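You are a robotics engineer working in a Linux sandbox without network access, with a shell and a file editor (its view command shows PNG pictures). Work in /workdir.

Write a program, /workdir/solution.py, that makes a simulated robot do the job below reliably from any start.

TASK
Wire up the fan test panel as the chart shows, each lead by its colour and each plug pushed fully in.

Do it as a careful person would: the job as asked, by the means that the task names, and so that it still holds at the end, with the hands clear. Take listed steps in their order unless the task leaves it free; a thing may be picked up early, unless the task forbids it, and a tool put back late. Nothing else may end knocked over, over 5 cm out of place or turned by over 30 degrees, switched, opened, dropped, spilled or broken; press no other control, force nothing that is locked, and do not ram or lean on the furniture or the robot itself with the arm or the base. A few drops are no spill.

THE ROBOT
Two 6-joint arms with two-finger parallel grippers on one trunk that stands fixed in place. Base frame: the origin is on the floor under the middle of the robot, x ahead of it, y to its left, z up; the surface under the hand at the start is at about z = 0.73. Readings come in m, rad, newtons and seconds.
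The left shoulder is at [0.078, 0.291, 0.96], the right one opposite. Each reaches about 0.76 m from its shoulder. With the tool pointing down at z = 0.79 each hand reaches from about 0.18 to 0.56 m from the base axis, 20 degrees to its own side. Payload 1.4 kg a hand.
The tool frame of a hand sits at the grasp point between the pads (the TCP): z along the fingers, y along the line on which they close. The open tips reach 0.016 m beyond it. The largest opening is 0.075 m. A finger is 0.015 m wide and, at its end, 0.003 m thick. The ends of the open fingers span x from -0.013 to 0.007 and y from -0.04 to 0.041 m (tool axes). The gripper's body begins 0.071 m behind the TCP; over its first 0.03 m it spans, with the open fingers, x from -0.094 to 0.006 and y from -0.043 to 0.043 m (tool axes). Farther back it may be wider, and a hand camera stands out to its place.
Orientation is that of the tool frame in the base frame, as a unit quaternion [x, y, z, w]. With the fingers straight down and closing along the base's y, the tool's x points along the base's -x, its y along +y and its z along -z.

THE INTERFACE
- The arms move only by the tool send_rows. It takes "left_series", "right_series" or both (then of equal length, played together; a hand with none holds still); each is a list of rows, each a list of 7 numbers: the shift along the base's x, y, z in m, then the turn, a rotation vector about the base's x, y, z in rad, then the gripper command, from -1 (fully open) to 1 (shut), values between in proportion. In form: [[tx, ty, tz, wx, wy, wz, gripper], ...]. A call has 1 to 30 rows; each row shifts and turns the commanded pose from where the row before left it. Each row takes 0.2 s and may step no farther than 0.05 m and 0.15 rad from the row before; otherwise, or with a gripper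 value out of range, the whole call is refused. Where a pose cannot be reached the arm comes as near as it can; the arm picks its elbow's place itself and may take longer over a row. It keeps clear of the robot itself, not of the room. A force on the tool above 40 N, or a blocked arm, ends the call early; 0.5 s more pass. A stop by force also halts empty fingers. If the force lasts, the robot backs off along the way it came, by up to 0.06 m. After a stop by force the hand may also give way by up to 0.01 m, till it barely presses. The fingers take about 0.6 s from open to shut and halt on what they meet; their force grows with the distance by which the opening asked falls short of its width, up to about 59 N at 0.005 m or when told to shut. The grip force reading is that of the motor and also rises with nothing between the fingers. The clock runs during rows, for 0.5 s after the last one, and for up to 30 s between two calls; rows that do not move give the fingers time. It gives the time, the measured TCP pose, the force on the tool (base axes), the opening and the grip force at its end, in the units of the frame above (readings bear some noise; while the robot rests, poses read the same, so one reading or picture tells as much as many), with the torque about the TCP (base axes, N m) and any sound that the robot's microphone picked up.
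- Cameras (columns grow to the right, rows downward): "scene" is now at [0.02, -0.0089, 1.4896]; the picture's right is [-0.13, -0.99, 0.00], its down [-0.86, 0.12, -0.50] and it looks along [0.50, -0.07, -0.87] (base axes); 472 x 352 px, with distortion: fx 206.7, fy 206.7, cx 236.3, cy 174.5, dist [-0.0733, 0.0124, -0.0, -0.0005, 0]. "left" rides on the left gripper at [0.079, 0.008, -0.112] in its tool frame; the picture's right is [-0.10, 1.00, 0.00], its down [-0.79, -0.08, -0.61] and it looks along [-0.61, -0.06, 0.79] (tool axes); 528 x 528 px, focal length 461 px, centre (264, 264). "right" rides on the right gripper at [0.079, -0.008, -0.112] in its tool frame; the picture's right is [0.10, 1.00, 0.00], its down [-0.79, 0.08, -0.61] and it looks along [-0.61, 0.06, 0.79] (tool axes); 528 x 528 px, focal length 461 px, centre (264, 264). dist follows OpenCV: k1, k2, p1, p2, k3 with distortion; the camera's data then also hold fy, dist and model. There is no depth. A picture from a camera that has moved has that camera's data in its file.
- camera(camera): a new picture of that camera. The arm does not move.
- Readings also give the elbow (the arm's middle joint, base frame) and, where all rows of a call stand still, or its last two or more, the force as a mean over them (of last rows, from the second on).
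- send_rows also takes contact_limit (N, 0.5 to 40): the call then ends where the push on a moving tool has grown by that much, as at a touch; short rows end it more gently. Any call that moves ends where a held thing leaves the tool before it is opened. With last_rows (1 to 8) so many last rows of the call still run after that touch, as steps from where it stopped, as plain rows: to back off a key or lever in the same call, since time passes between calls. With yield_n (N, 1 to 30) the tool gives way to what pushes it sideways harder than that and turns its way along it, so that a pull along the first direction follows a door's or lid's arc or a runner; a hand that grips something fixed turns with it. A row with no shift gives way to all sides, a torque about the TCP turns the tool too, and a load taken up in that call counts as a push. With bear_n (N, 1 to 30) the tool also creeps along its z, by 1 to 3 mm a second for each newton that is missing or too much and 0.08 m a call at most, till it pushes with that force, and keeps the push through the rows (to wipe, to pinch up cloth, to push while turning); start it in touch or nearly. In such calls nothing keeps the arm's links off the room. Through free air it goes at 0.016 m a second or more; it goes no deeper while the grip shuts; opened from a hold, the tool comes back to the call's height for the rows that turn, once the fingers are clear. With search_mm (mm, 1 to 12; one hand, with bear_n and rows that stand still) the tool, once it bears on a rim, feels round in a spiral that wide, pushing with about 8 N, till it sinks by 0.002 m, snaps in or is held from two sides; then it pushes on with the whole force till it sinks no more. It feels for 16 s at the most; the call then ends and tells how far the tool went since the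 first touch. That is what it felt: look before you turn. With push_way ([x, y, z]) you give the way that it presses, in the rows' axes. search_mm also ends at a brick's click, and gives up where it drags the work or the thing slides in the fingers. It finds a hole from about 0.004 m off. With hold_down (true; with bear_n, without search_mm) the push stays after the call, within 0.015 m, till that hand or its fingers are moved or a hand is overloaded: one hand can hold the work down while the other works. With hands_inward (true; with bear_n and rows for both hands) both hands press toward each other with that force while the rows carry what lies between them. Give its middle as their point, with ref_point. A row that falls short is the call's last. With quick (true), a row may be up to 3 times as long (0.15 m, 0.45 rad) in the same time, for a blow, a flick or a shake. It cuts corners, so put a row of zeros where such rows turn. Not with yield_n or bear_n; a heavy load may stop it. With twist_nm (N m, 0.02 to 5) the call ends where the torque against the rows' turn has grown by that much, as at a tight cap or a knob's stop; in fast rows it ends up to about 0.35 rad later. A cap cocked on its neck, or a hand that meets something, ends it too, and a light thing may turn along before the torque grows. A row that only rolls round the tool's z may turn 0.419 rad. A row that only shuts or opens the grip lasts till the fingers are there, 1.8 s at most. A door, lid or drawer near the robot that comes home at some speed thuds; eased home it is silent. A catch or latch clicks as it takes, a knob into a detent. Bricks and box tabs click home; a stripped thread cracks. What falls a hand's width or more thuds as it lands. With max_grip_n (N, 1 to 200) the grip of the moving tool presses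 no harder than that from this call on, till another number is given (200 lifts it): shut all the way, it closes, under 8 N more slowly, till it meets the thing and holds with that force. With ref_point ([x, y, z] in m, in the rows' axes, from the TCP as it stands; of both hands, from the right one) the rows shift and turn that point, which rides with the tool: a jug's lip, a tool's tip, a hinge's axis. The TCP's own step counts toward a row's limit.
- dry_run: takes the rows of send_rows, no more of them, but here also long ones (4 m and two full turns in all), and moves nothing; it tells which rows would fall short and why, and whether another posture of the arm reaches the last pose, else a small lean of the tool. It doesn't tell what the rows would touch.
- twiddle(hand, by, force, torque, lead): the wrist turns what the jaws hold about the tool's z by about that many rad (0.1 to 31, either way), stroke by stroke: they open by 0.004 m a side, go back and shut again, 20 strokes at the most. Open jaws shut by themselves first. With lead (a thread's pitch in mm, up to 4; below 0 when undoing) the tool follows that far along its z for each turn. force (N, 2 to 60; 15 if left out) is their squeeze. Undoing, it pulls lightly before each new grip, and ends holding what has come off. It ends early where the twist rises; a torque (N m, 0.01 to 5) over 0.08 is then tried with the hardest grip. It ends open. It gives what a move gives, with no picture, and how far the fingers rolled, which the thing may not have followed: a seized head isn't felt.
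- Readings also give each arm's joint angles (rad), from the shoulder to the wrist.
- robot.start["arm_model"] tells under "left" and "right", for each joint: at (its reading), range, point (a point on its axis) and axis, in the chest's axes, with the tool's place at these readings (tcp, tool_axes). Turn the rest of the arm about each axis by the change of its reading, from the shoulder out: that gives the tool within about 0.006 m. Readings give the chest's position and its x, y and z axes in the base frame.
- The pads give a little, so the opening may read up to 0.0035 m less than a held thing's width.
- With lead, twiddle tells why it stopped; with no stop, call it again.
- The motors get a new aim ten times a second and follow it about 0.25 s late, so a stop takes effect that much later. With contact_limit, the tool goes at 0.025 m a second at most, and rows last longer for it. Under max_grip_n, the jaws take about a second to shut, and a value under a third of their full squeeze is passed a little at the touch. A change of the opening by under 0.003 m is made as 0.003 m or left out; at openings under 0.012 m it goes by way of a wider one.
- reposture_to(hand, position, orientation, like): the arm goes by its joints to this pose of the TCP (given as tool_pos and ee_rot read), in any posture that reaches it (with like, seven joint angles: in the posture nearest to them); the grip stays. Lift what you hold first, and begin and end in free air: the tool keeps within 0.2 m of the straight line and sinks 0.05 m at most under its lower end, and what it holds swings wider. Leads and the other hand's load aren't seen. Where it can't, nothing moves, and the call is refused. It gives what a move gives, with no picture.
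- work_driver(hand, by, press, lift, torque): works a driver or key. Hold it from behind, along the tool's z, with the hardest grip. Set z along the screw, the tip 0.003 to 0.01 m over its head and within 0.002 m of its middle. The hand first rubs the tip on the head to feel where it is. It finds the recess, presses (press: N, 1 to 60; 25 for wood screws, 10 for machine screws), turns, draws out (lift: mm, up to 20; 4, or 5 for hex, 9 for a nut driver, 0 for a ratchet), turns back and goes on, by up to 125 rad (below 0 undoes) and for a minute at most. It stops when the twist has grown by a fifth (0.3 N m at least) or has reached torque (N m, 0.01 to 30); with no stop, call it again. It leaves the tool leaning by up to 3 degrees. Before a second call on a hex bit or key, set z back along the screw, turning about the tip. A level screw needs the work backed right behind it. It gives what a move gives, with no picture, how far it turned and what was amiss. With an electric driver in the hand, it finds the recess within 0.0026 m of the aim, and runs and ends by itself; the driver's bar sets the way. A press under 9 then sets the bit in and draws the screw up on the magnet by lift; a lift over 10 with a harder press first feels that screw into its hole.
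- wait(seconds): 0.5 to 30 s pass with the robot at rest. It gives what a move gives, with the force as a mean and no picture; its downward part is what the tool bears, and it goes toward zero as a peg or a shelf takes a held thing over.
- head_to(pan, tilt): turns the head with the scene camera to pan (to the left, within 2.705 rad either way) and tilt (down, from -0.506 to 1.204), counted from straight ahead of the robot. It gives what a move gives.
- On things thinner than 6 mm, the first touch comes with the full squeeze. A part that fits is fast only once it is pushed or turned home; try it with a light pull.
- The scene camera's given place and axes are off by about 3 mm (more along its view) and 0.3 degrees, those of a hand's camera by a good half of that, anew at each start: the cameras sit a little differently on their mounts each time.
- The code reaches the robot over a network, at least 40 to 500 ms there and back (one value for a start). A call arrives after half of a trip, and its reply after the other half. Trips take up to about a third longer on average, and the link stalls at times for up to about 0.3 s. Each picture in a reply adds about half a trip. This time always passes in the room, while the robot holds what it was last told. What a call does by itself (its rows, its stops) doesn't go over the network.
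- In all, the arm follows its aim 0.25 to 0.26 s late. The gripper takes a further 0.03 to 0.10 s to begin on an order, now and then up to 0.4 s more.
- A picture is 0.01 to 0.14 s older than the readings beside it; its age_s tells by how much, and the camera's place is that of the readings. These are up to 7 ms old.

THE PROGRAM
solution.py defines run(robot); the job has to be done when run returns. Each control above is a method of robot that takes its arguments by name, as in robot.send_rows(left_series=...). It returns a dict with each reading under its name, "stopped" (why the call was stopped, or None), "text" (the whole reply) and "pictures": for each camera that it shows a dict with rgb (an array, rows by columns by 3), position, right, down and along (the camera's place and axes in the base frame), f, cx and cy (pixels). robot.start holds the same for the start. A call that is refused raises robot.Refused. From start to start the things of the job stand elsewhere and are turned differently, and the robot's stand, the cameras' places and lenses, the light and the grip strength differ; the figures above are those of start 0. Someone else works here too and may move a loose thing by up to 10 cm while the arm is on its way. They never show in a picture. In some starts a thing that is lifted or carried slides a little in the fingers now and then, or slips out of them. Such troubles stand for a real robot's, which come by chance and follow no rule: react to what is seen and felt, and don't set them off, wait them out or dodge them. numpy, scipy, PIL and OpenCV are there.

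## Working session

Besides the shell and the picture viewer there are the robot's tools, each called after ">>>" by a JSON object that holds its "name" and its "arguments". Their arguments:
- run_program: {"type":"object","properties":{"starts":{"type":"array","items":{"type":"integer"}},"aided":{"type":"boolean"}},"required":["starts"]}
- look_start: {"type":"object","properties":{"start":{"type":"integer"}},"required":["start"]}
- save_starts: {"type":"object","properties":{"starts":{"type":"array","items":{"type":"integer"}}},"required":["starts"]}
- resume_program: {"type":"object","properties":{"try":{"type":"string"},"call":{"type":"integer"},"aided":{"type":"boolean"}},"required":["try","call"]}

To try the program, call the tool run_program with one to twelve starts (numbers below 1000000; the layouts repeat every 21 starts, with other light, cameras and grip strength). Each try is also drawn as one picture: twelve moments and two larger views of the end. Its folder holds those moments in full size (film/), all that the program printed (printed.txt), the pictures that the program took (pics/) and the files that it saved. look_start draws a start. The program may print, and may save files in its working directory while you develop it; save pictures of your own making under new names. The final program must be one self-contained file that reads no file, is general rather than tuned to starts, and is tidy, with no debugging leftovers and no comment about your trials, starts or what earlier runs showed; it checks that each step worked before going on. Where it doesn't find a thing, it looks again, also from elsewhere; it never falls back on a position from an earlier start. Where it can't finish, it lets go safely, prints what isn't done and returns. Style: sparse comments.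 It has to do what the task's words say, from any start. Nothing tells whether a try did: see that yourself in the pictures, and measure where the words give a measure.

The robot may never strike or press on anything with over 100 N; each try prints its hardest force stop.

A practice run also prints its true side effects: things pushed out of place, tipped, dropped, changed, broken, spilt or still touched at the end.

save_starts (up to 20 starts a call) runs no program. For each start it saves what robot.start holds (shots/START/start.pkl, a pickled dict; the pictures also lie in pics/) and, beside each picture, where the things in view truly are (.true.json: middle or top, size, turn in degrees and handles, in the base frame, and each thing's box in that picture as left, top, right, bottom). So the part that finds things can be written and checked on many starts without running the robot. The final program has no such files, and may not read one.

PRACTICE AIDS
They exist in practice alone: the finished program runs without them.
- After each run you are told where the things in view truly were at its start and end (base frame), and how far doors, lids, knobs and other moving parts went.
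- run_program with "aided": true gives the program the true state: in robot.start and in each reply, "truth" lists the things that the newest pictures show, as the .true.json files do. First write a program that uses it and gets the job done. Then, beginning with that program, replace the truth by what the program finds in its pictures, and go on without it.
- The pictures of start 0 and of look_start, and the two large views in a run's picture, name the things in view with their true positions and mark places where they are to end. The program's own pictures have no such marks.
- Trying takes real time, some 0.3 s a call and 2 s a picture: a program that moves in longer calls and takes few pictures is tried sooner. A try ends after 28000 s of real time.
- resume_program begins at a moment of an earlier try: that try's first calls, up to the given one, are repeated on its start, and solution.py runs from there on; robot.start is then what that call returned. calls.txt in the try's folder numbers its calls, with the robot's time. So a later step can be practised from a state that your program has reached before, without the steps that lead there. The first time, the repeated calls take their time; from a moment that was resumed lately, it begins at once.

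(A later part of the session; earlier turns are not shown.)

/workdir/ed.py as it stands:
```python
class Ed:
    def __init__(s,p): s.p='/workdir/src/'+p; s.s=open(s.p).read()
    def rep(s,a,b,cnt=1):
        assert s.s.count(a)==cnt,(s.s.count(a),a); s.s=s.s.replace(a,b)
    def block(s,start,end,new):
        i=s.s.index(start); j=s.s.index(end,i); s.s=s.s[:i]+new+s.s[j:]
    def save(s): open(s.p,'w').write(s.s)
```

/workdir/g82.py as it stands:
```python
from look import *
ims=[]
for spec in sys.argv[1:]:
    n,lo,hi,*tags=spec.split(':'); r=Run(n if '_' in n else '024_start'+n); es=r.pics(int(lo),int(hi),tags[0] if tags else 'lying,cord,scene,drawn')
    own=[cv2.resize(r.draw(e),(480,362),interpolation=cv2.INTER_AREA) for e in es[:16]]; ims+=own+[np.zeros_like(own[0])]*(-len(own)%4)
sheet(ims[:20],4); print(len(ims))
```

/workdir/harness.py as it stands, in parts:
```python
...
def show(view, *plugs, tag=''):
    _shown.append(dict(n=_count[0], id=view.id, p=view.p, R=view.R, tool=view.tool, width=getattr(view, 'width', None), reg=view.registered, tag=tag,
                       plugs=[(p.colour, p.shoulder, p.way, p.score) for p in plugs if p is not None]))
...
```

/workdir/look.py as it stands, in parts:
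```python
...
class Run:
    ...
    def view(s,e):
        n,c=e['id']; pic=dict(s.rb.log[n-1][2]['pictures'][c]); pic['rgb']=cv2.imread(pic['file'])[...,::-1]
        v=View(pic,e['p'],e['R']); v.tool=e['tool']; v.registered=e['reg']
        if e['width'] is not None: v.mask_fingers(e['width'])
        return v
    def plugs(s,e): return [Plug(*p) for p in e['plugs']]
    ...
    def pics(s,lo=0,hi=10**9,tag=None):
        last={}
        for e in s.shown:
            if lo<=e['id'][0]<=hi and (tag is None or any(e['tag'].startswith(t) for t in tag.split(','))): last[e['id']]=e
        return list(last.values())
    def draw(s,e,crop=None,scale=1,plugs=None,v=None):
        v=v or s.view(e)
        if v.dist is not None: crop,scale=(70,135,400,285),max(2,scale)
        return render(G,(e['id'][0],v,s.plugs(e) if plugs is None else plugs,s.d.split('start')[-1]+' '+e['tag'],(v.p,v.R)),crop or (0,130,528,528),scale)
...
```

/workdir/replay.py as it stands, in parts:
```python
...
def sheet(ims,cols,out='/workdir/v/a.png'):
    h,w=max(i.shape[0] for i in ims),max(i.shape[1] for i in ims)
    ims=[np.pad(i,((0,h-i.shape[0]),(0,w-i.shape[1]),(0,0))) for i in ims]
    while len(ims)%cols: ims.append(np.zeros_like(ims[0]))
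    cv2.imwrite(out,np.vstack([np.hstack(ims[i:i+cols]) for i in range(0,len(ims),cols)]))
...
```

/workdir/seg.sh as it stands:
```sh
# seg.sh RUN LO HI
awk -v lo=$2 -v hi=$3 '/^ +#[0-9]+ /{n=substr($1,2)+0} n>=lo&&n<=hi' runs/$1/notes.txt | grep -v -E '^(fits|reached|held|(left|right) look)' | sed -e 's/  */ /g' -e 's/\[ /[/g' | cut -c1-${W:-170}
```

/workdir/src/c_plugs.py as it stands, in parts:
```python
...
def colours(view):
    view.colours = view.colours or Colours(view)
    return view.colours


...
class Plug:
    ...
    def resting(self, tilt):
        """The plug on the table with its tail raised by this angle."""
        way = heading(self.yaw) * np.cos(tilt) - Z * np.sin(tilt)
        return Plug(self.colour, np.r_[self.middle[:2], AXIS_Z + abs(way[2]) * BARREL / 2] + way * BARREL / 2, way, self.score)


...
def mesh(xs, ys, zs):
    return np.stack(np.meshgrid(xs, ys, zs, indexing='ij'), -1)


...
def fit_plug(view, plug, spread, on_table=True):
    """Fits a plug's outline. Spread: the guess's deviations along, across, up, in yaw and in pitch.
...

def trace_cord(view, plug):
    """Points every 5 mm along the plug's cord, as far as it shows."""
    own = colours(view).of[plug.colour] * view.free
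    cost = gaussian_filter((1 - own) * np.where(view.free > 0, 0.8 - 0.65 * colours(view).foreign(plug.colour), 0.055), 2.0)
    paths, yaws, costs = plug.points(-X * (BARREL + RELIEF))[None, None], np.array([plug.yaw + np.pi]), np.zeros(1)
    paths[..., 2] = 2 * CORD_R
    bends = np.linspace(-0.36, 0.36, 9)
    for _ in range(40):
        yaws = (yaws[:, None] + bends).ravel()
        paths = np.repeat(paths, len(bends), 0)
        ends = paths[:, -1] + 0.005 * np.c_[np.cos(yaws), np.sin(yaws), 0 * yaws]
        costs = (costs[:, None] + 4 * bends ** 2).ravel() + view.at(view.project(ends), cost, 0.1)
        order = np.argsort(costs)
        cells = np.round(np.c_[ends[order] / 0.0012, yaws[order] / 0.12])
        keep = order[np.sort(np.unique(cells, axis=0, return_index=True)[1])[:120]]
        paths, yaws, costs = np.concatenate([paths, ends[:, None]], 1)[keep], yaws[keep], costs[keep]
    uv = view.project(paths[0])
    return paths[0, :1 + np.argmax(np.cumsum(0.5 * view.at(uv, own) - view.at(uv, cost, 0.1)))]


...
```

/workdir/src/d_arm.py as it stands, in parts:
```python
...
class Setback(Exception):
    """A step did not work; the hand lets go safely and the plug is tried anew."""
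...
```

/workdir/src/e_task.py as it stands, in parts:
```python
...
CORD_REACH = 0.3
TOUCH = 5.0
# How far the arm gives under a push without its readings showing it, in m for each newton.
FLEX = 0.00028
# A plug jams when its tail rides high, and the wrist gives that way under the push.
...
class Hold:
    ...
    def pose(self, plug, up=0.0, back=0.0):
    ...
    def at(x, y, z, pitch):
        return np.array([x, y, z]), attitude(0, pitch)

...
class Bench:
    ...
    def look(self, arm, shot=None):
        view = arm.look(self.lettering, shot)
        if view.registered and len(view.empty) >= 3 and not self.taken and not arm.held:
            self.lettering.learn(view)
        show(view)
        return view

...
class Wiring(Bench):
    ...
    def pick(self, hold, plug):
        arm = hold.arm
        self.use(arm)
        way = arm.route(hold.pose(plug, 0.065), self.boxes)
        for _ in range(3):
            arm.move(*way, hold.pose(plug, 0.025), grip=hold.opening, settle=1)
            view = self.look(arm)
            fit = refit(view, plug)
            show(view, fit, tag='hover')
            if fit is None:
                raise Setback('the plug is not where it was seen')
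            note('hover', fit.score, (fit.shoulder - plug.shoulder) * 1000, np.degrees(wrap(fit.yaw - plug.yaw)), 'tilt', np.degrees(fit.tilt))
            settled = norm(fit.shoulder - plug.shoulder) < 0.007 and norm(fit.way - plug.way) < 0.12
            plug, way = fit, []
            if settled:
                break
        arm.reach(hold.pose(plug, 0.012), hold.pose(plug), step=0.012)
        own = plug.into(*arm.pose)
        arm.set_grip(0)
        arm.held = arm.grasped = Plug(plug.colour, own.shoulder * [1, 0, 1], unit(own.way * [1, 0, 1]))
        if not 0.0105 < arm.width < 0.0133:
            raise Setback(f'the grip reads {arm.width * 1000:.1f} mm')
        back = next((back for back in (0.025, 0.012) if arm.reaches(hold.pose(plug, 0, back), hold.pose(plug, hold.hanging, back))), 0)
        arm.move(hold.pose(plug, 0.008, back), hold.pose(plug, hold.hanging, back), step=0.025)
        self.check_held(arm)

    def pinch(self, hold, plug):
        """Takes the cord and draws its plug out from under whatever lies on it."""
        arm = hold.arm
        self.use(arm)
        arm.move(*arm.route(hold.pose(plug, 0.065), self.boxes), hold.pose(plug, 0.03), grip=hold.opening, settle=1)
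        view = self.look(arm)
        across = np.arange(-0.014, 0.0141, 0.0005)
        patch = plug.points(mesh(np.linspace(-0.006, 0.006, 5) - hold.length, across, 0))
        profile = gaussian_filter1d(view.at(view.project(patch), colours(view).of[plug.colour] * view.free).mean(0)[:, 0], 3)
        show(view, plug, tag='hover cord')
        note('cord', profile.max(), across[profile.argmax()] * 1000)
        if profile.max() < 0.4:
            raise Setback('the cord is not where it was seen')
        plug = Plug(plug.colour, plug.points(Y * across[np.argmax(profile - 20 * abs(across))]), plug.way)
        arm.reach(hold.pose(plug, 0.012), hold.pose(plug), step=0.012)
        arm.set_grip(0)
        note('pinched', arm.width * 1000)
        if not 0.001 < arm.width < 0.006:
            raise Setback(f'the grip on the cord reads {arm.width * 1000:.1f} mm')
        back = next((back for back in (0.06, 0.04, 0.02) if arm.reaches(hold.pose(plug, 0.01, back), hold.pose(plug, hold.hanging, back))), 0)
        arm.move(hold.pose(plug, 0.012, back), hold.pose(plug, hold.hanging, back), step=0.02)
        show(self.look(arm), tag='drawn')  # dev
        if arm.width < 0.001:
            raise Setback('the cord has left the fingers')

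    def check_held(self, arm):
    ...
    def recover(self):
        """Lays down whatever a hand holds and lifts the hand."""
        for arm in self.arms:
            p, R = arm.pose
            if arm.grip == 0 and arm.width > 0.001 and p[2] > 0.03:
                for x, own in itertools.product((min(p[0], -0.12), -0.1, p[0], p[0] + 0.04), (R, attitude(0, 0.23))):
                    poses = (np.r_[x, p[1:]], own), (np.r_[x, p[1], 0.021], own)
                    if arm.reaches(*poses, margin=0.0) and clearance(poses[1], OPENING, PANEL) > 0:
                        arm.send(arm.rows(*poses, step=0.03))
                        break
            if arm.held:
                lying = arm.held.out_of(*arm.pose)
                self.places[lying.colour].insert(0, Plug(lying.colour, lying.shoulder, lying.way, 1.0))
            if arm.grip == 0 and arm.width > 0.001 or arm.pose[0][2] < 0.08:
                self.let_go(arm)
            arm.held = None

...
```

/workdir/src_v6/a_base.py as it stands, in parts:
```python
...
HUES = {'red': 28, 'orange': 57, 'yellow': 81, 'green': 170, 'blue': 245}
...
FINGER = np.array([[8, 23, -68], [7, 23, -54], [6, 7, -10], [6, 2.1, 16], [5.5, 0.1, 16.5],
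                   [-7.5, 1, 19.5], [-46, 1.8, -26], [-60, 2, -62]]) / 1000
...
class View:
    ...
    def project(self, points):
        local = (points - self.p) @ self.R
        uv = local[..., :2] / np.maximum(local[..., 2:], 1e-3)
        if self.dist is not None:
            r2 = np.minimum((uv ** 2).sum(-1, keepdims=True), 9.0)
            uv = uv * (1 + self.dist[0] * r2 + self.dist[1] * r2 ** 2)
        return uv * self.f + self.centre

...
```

View /workdir/v/a.png

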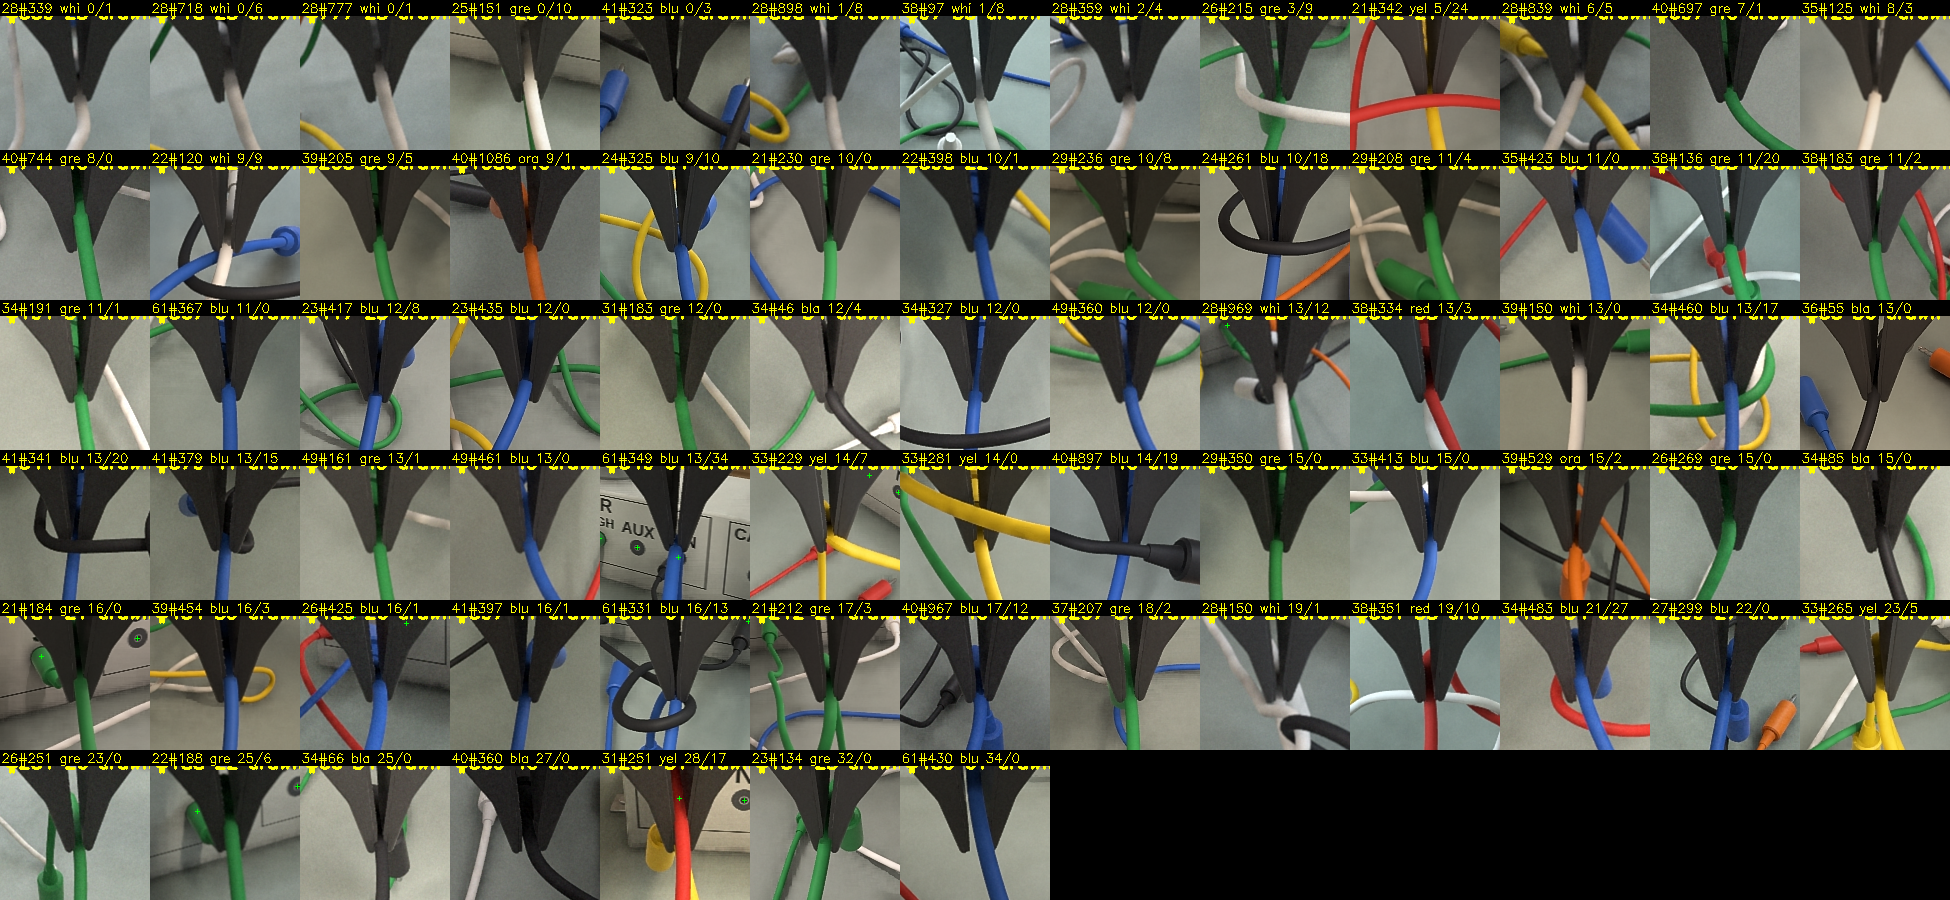

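```bash
cd /workdir && cat > x9.py <<'E'
from ed import Ed
e=Ed('e_task.py')
e.rep("""        show(self.look(arm), tag='drawn')  # dev
        if arm.width < 0.001:
            raise Setback('the cord has left the fingers')
""","""        view = self.look(arm)
        show(view, tag='drawn')
        if arm.width < 0.001 or plug.colour in HUES and not at_fingertips(view, plug.colour):
            raise Setback('the cord is not in the fingers')
""")
e.save()
e=Ed('c_plugs.py')
e.rep("def trace_cord(",'''def at_fingertips(view, colour):
    p, R = view.tool
    around = view.project(p + R @ (FINGER[4] + FINGER[5]) / 2) + mesh(np.arange(-20, 21), np.arange(-20, 21), 0)[..., :2]
    return (view.at(around, colours(view).of[colour] * view.free) > 0.5).sum() > 10


def trace_cord(''')
e.save()
E
python3 x9.py; cat > g98.py <<'E'
from look import *
o=[]
for d in sorted(sum((glob.glob('runs/'+g) for g in sys.argv[1:]),[])):
    r=Run(d[5:]); col=None
    for e in r.shown:
        if e['tag']=='hover cord': col=e['plugs'][0][0]
        if e['tag']=='drawn' and col in HUES:
            v=r.view(e); p,R=v.tool
            around = v.project(p + R @ (FINGER[4] + FINGER[5]) / 2) + mesh(np.arange(-20, 21), np.arange(-20, 21), 0)[..., :2]
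            o.append((int((v.at(around, colours(v).of[col] * v.free) > 0.5).sum()),d[5:],e['id'][0],at_fingertips(v,col)))
print(sorted(o)[:8])
E
python3 g98.py '024_*' '025_*'; W=190 sh seg.sh 025_start61 309 336 | grep -v '^ *#.*t=[0-9.None]* *$' | cut -c1-150;  python3 g82.py 025_start61:309:360:lying,cord,drawn,hover,held
```

```text
[(0, '024_start21', 342, np.False_), (0, '025_start25', 151, np.False_), (0, '025_start41', 323, np.False_), (22, '025_start24', 325, np.True_), (23, '024_start21', 230, np.True_), (23, '025_start61', 367, np.True_), (24, '025_start24', 261, np.True_), (25, '025_start61', 349, np.True_)]
blue [-36. -222. 10. 0.93] [-28. -290. 0. 0.9]
orange [-126. -408. 0. 0.82] [-126. -340. 0. 0.8]
 right at [-103.76 -261.19 158.21] lag [7.18 35.51 -69.77 35.14 -4.34 8.57] F [-8.6 -5.6 -3.4] w 75.100 
found blue [-52.94 -226.89 6.3 8.46 0.99] [-50.09 -294.53 6.12 2.49 0.99]
PLAN blue [-38.1 -224.69 6.28] 8.458 N try 0 cover 0.933
HOLD left 0.593 0.000 None
 right at [-279.61 -665.76 292.52] lag [-6.1 -0.56 13.76 -5.69 -9.43 -6.49] F [-2. 3.1 -3.1] w 75.100 
 left at [-175.75 268.95 164.62] lag [16.3 15.84 -12.48 0.11 8.05 16.89] F [-6. -2.6 -1.2] w 74.400 
 left at [-72.51 -226.41 44.64] lag [1.41 42.58 -26.5 8.05 5.1 6.37] F [-2.1 2.7 1.6] w 25.900 
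hover 0.955 [3.97 0.22 0.22] -3.976 tilt 25.138
SETBACK a pose is out of reach
 left at [-71.84 -225.05 43.82] lag [0.77 -0.39 -3.31 7.4 1.53 3.15] F [4.2 -4.3 -0.7] w 25.900 
 left at [-94.38 -220.92 98.49] lag [-0.2 6.89 -44.34 23.1 -2.95 4.69] F [-1.4 1.9 -2.3] w 25.900 
 left at [-185.29 -286.44 163.44] lag [2.62 60.61 -95.34 45.26 -9.95 8.99] F [-6.5 8.6 -2. ] w 75.100 
found blue [-49.72 -294.33 6.12 3.17 0.85] [-52.66 -226.79 6.36 8.86 0.9 ]
PLAN blue [-34.74 -293.5 6. ] 3.169 COM by cord try 1 cover 4.567
HOLD right 0.230 0.000 0.116
 left at [-278.53 269.22 292.11] lag [4.52 -12.07 18.52 -10.99 -2.07 -0.39] F [2.9 1.9 2.3] w 75.100 
 right at [-165.36 -193.46 163.2 ] lag [1.53 10.71 -2.47 4.1 -9.23 -0.23] F [-6.6 -6.7 -1.3] w 75.100 
 right at [-155.08 -308.67 45.06] lag [-0.4 17.97 7.86 -9.2 -2.03 -5.55] F [0.2 0.6 1.9] w 16.300 
cord 0.8356633 -2.000
 right at [-153.59 -309.45 20.12] lag [2.52 30.76 11.22 -21.02 0.3 -1.26] F [-2.1 -1. 6.2] w 16.300 
 right at [-153.42 -309.78 20.13] lag [2.65 30.76 8.15 -21. 0.52 -1.08] F [-2.5 -0.9 6.4] w 16.300 
 right at [-153.47 -309.72 20.05] lag [3.81 30.53 8.18 -20.89 0.18 1.93] F [-1.8 -0.9 5.9] w 16.300 
 right at [-152.71 -311.07 20.03] lag [3.01 30.49 8.15 -20.91 -9.48 1.85] F [-2.6 -1.8 7. ] w 1.100 
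pinched 1.100
 right at [-193.86 -314.54 145.75] lag [6.4 -22.88 4.88 81.62 -0.35 0.62] F [1.6 1.6 -5.9] w 0.700 
SETBACK the cord has left the fingers
 #332 send_rows t=573.6 stopped in row 3 (right hand): the held thing left the tool; the commanded pose is now the measured one
TROUBLE stopped in row 3 (right hand): the held thing left the tool; the commanded pose is now the measured one []
 right at [-224.65 -407.54 185.68] lag [-0.28 0.06 -0.08 -0.12 0.17 -0.04] F [0.2 0.8 0.6] w 0.000 
SETBACK stopped in row 3 (right hand): the held thing left the tool; the commanded pose is now the measured one
 right at [-278.75 -664.32 291.5 ] lag [-10.65 -12.89 19.75 -16.08 -6.42 -9.63] F [5.5 -2.4 4. ] w 0.000 
 left at [-142.27 -254.45 163.97] lag [14.38 49.35 -72.91 28.24 11.75 8.57] F [-8.5 8.7 -1.9] w 75.100 
found blue [-54.65 -223.76 6.27 17.84 1. ]
PLAN blue [-40.37 -219.17 6.16] 17.843 N by cord try 3 cover 1.867
12
```

View /workdir/v/a.png

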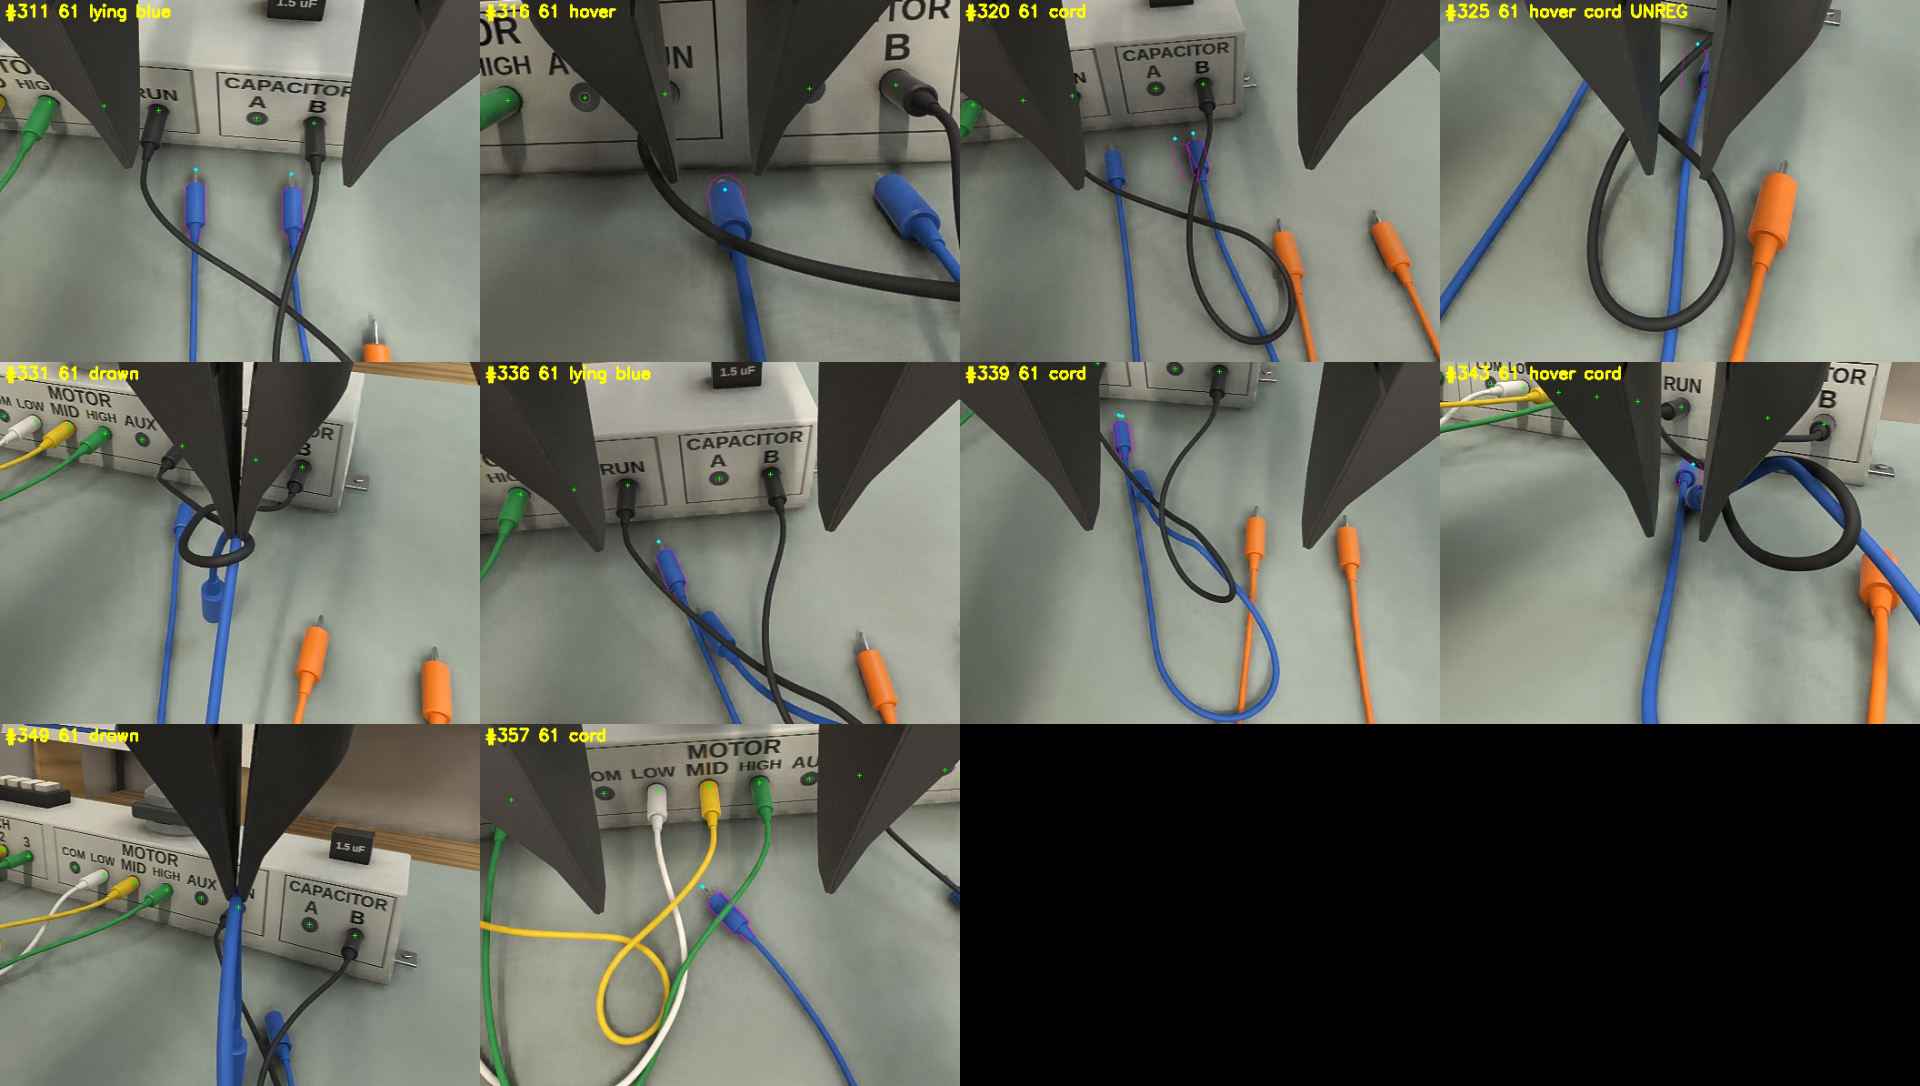

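```bash
cd /workdir && cat > x9.py <<'E'
from ed import Ed
e=Ed('e_task.py')
e.rep("TOUCH = 5.0\n","TOUCH = 5.0\nEMPTY = 0.0003\n")
e.rep("if not 0.001 < arm.width < 0.006:","if not 0.0008 < arm.width < 0.006:")
e.rep("if arm.width < 0.001 or plug","if arm.width < EMPTY or plug")
e.rep("arm.grip == 0 and arm.width > 0.001 and p[2] > 0.03","arm.grip == 0 and arm.width > EMPTY and p[2] > 0.03")
e.rep("if arm.grip == 0 and arm.width > 0.001 or arm.pose[0][2] < 0.08:","if arm.grip == 0 or arm.pose[0][2] < 0.08:")
e.save()
e=Ed('c_plugs.py')
e.rep("mesh(np.arange(-20, 21), np.arange(-20, 21), 0)","mesh(np.arange(-28, 29), np.arange(-28, 29), 0)")
e.save()
E
python3 x9.py; sed -i 's/-20, 21/-28, 29/g' g98.py; python3 g98.py '024_*' '025_*'; cat > g99.py <<'E'
from look import *
ims=[];n=0
for d in sorted(sum((glob.glob('runs/'+g) for g in sys.argv[1:]),[])):
    r=Run(d[5:])
    for e in r.shown:
        if e['tag']=='hover' and e['plugs']:
            pl=r.plugs(e)[0]; n+=1
            if pl.tilt>0.06:
                v=r.view(e); u=np.clip((527-v.project(pl.middle)).astype(int),60,468)
                f0=fit_plug(v,pl.resting(0),[0.003,0.004,0.0007,0.1,0.02],False)
                im=r.draw(e,(u[0]-55,u[1]-55,u[0]+55,u[1]+55),2,[pl],v); im[:22]=0
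                cv2.putText(im,'%s#%d %.0f %.2f/%.2f'%(d.split('start')[1],e['id'][0],np.degrees(pl.tilt),pl.score,f0.score if f0 else 0),(1,14),0,0.48,(0,255,255),1); ims.append((pl.tilt,im))
ims.sort(key=lambda x:-x[0]); sheet([i for _,i in ims[:45]],9); print(len(ims),n)
E
python3 g99.py '024_*' '025_*'
```

```text
[(0, '025_start25', 151, np.False_), (0, '025_start41', 323, np.False_), (54, '025_start26', 215, np.True_), (83, '024_start21', 342, np.True_), (119, '024_start21', 230, np.True_), (129, '024_start29', 236, np.True_), (129, '025_start24', 325, np.True_), (143, '025_start24', 261, np.True_)]
76 432
```

View /workdir/v/a.png

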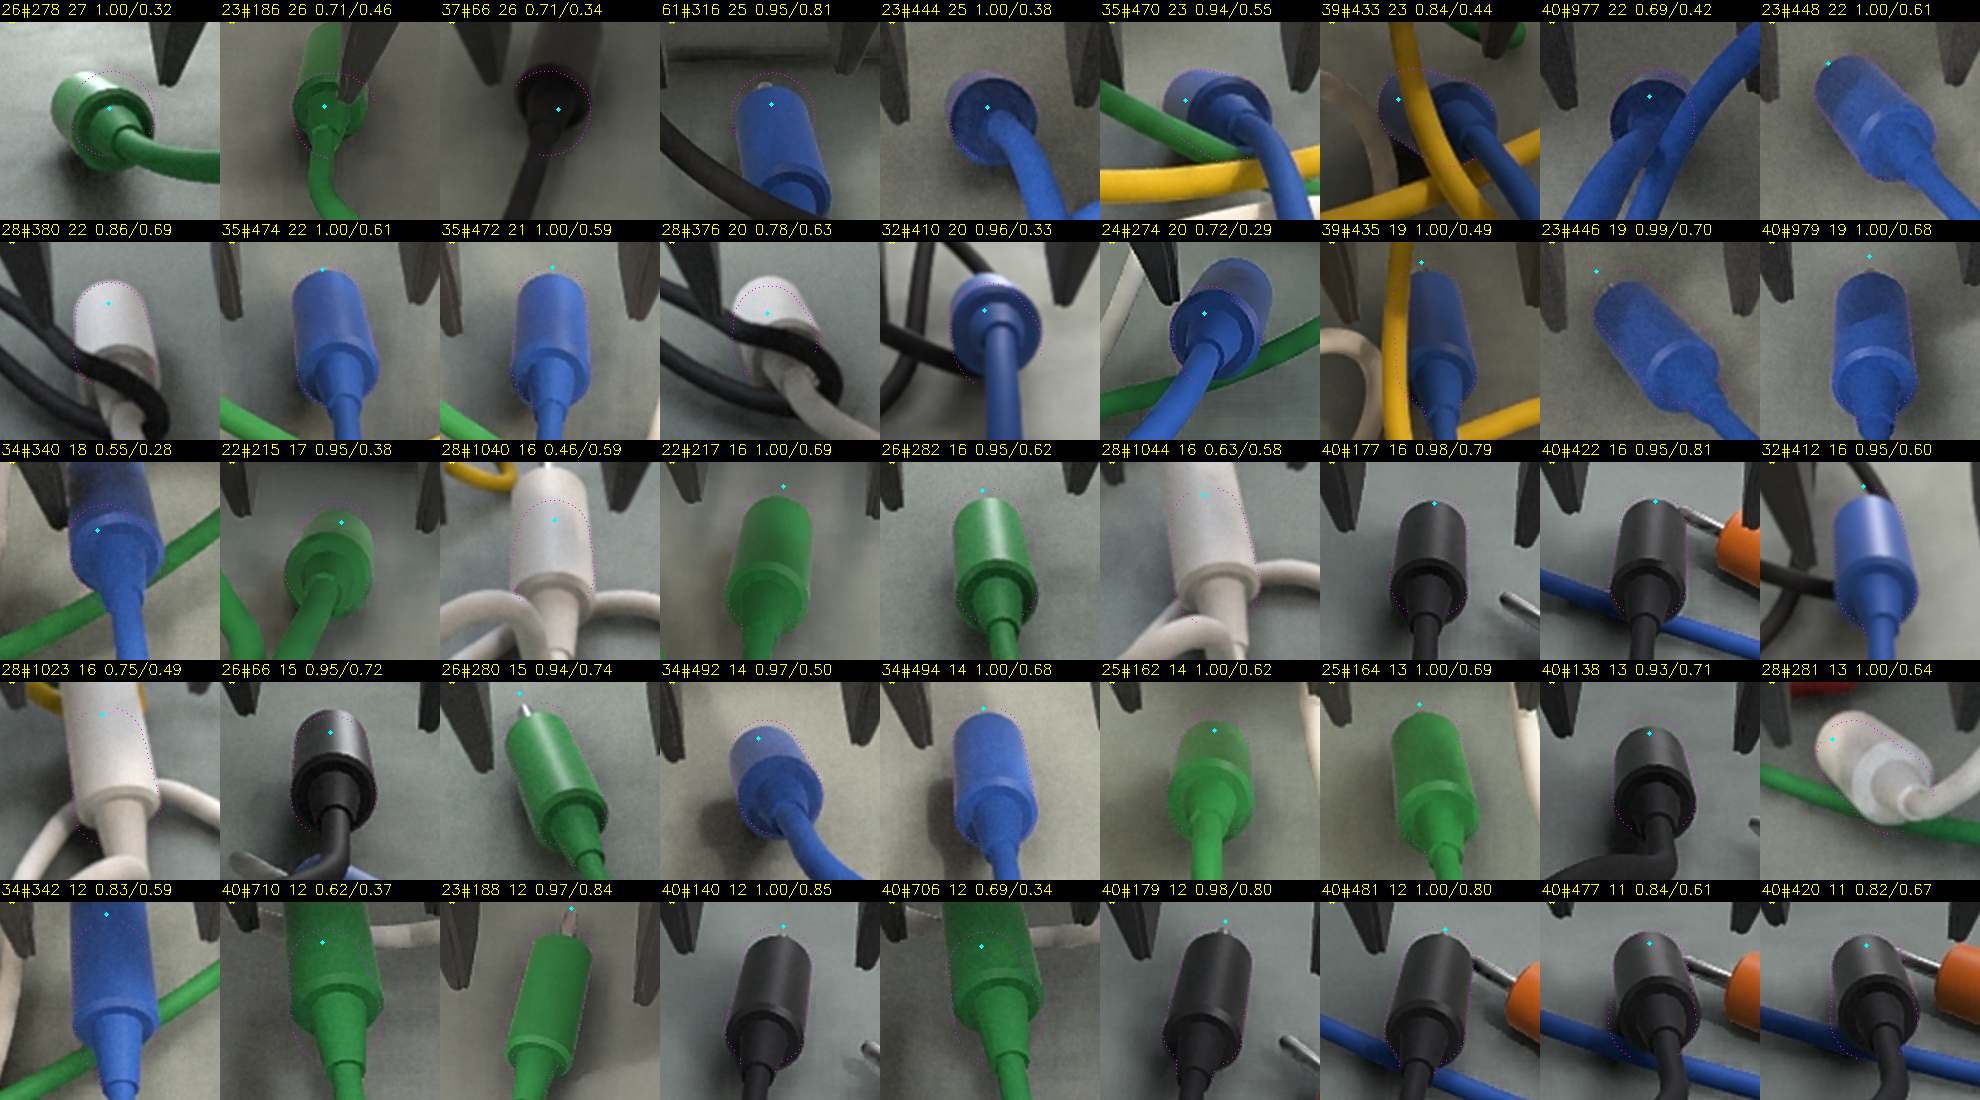

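```bash
cd /workdir && for a in "025_start34 360 450" "025_start49 372 451" "025_start41 122 183"; do echo "== $a"; sh seg.sh $a | grep -E '^(touch|test|SLID|seat|SETB|TROU|RESULT)' | cut -c1-110; done; grep -c . /dev/null; awk '/^ +#[0-9]+ /{n=substr($1,2)+0} n>=122&&n<=183 && /^(held|fits|right look|left look)/{print n, $0}' runs/025_start41/notes.txt | cut -c1-150 | head -40
```

```text
== 025_start34 360 450
touch [0.83 -1.08 -0.42]
test COM touched 0.830 tip [1.18 -0.94 -1.17] False
touch [0.7 -1.38 3.06]
test COM touched 2.586 tip [1.38 -1.15 -0.38] False
touch [-0.77 -1.71 1.12]
touch [-0.72 0.48 1.81]
test COM touched 0.918 tip [-0.15 -0.23 2.01] False
touch [-0.64 -0.49 1.04]
test COM touched 0.816 tip [-0.29 1.06 -2.84] False
touch [-0.39 -0.29 -1.06]
test COM touched 0.903 tip [0.09 -1.64 -1.86] False
SLID [0.49 -0.24 8.96]
touch [0.32 -1.62 7.44]
touch [0.52 -0.05 0.44]
test COM touched 0.522 tip [9.08 -2.08 -1.41] False
seat 23 tip [14.63 -1.69 -1.42] snap
RESULT COM True
== 025_start49 372 451
touch [1.14 -0.12 1.14]
test N touched 2.940 tip [6.4 1.22 -0.53] False
touch [5.08 0.18 2.36]
test N touched 5.886 tip [5.61 -0.17 0.59] False
touch [3.87 0.29 0.26]
test N touched 3.867 tip [4.81 -1.59 1.09] False
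touch [2.26 -1.41 2.14]
test N touched 3.220 tip [3.25 -2.09 1.23] False
touch [-0.31 2.79 6. ]
touch [-0.31 2.97 5.98]
touch [-0.19 3.11 5.9 ]
TROUBLE stopped in row 1 (left hand): the force on the tool passed its limit at 40 N (the readings are from af
SETBACK stopped in front of the socket
== 025_start41 122 183
touch [-0.61 -0.03 6.45]
test HIGH touched 0.700 tip [0.28 0.3 5.42] False
touch [-0.38 0.13 6.34]
test HIGH touched 1.222 tip [0.95 0.97 4.17] False
touch [-0.47 -0.28 3.61]
test HIGH touched 1.239 tip [0.27 0. 4.01] False
touch [-0.57 0.85 2.46]
test HIGH touched 0.369 tip [8.31 0.17 3.42] False
seat 23 tip [13.12 -0.2 2.82] snap
RESULT HIGH True
0
124 left look [-0.06 -0.4  -0.13  0.05 -0.04 -0.05] at [-129.65   69.3    83.82]
124 fits 0.700 0.806 [-0.23 -0.85  0.59]
124 held [-20.65  -0.91  28.06] [-0.84  0.01  0.55] tip [-88.29  91.13  72.11]
129 left look [-0.19 -0.12  1.33 -0.04 -0.16 -0.1 ] at [ -58.23 -110.46   44.78]
129 fits 0.757 0.794 [ 1.89 -0.7  -0.17]
129 held [-20.99  -0.79  28.4 ] [-0.83  0.01  0.55] tip [ -10.88 -111.06   33.33]
133 left look [-1.44 -0.76 -0.03  0.16 -0.01 -0.25] at [ -47.99 -114.48   57.18]
133 fits 0.857 0.846 [-0.57 -0.3   0.54]
133 held [-20.92  -0.32  27.84] [-0.83 -0.    0.56] tip [  -0.61 -115.03   48.05]
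142 left look [ 1.06  0.82 -0.45 -0.09  0.03  0.12] at [ -57.42 -110.19   44.46]
142 fits 0.800 0.857 [ 0.17 -0.43  0.21]
142 held [-21.36  -0.49  28.36] [-0.83  0.    0.56] tip [  -9.72 -110.48   33.45]
146 left look [-1.24 -0.71  0.19  0.11 -0.01 -0.15] at [ -47.88 -114.46   56.2 ]
146 fits 0.852 0.852 [-0.72 -0.21  0.81]
146 held [-21.07  -0.27  27.87] [-0.83 -0.    0.55] tip [  -0.38 -114.87   47.14]
155 left look [ 1.03  0.82  0.21 -0.13 -0.03  0.12] at [ -58.71 -112.35   44.59]
155 fits 0.815 0.852 [ 0.19 -0.35  0.45]
155 held [-21.21  -0.38  27.95] [-0.83 -0.    0.56] tip [ -11.44 -112.62   33.54]
161 left look [-0.95 -0.81  0.19  0.13 -0.03 -0.14] at [ -47.78 -115.26   55.61]
161 fits 0.889 0.885 [-0.72 -0.16  0.93]
161 held [-21.    -0.22  27.62] [-0.83 -0.    0.55] tip [  -0.47 -115.28   46.71]
165 left look [ 1.12  0.73 -0.08 -0.1   0.01  0.13] at [ -57.15 -113.09   43.34]
165 fits 0.629 0.762 [ 3.6  -1.    0.19]
165 held [-20.87  -0.72  27.84] [-0.84  0.    0.55] tip [ -10.21 -113.7    32.44]
171 left look [-1.57 -0.7  -0.25  0.12  0.03 -0.12] at [ -47.5  -112.67   52.64]
171 fits 0.815 0.846 [-0.37 -0.2   1.4 ]
171 held [-20.94  -0.19  27.14] [-0.84 -0.    0.54] tip [  -0.57 -112.35   44.06]
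183 left look [ 0.31  0.23  1.49 -0.2  -0.21  0.28] at [-190.44  151.65  167.72]
```

```bash
cd /workdir && cat > g100.py <<'E'
from look import *
ims=[]
for spec in sys.argv[1:]:
    n,lo,hi=spec.split(':'); r=Run(n); es=r.pics(int(lo),int(hi),'held,hover'); es=es[:4]+es[4:][::max(1,(len(es)-4)//4)][:4]
    own=[r.draw(e,(150,170,390,420),2)[::1,::1] for e in es]; ims+=own+[np.zeros_like(own[0])]*(-len(own)%4)
sheet([cv2.resize(i,None,fx=.9,fy=.9,interpolation=cv2.INTER_AREA) for i in ims],4)
E
python3 g100.py 025_start34:342:450 025_start49:366:451;  W=150 sh seg.sh 025_start49 425 449 | grep -v '^ *#.*t=[0-9.None]* *$' | cut -c1-140
```

```text
steer [-0.52 3.65 6.11] error [-3.72 -6.46]
 left at [-39.26 263.28 50.46] lag [11.98 85.38 14.82 -1.72 -8.6 3.76] F [-10.3 -1.1 18.6] w 12.000 
steer [0.66 0.8 5.89] error [-0.71 -5.44]
 left at [-39.31 263.36 50.09] lag [13.67 99.16 15.25 -1.4 -5.93 3.76] F [-12.7 -2. 21.6] w 12.000 
steer [0.62 0.84 5.54] error [-0.75 -5.12]
 left at [-39.39 263.55 49.59] lag [15.29 111.19 17.96 -4.55 -4.56 3.71] F [-16. -2. 23.] w 12.000 
steer [0.53 1.01 4.97] error [-0.94 -4.6 ]
 left at [-39.43 263.29 49.33] lag [17.23 122.61 19.7 -6.82 -0.78 3.77] F [-16.9 -2.2 26.2] w 12.000 
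 left at [-38.16 263.32 50.2 ] lag [18.1 122.64 21.42 -3.99 3.64 3.66] F [-19.6 -2.2 26.7] w 12.000 
touch [-0.31 2.97 5.98]
 left at [-40.22 265.48 49.36] lag [18.67 120.41 22.34 -8.22 3.31 1.78] F [-18.6 -1.2 27.8] w 12.000 
steer [-0.45 4.78 5.98] error [-4.84 -6.29]
 left at [-40.53 264.28 47.71] lag [23.14 129.22 26.88 -15.54 -12.04 1.71] F [-18.5 -1.2 28.8] w 12.000 
steer [-0.59 2.49 2.82] error [-2.58 -3.21]
 left at [-40.93 263.94 46.1 ] lag [26.12 132.87 31.12 -20.31 -15.44 -0.18] F [-19.6 -0.3 30.4] w 12.000 
steer [-1. 2.09 1.07] error [-2.25 -1.73]
 left at [-40.94 263.87 46.19] lag [26.9 132.99 31.07 -20.35 -23.87 -0.29] F [-17.7 0.8 30.5] w 12.000 
steer [-1.01 1.99 1.18] error [-2.16 -1.85]
 left at [-40.88 263.8 46.09] lag [28. 132.24 31.82 -20.73 -30.79 -0.43] F [-17.5 -0.4 30.4] w 12.000 
 left at [-38. 264.55 51.32] lag [28.93 142.62 32.01 -15.67 -27.1 -0.35] F [-21.1 2.6 31.2] w 12.000 
touch [-0.19 3.11 5.9 ]
 left at [-41.21 265.63 48.38] lag [30.18 138.46 30.6 -18.73 -25.61 -2.22] F [-13.8 0.8 30.2] w 12.000 
steer [-0.77 4.39 4.18] error [-4.52 -4.69]
 left at [-40.52 265.45 48.2 ] lag [31.16 145.4 30.67 -17.72 -43.88 -3.22] F [-15.2 1.3 32.6] w 12.000 
steer [-0.87 3.09 1.68] error [-3.24 -2.25]
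 left at [-40.5 265.3 47.85] lag [33.32 150.54 31.6 -17.83 -52.58 -2.22] F [-20.2 -0.1 33.5] w 12.000 
steer [-0.85 2.8 1.38] error [-2.95 -1.94]
 left at [-40.47 265.04 47.94] lag [36.32 150.1 31.88 -17.58 -57.6 -3.29] F [-17.5 1.5 33.2] w 12.000 
steer [-0.81 2.43 1.57] error [-2.58 -2.1 ]
 #445 send_rows t=648.7 stopped in row 1 (left hand): the force on the tool passed its limit at 40 N (the readings are from after the stop);
TROUBLE stopped in row 1 (left hand): the force on the tool passed its limit at 40 N (the readings are from after the stop); the commanded p
 left at [-38.73 268.04 55.59] lag [1.67 1.84 0.34 0.07 1.18 -0.04] F [1.6 0.2 0.7] w 12.000 
SETBACK stopped in front of the socket
 left at [-120.2 267.68 22.42] lag [-4.99 20.18 1.33 -1.53 -12.27 -8.95] F [-0.8 -0.9 3.4] w 12.000 
 left at [-120.41 263.79 22.43] lag [-2.48 2.01 -2.36 -1.11 14.41 -5.1 ] F [1. -0.2 1.6] w 23.800 
 left at [-140.88 266.54 95.33] lag [0.2 -6.5 -17.75 15.4 -0.59 0.43] F [-0.2 0.5 -3.8] w 23.800 
```

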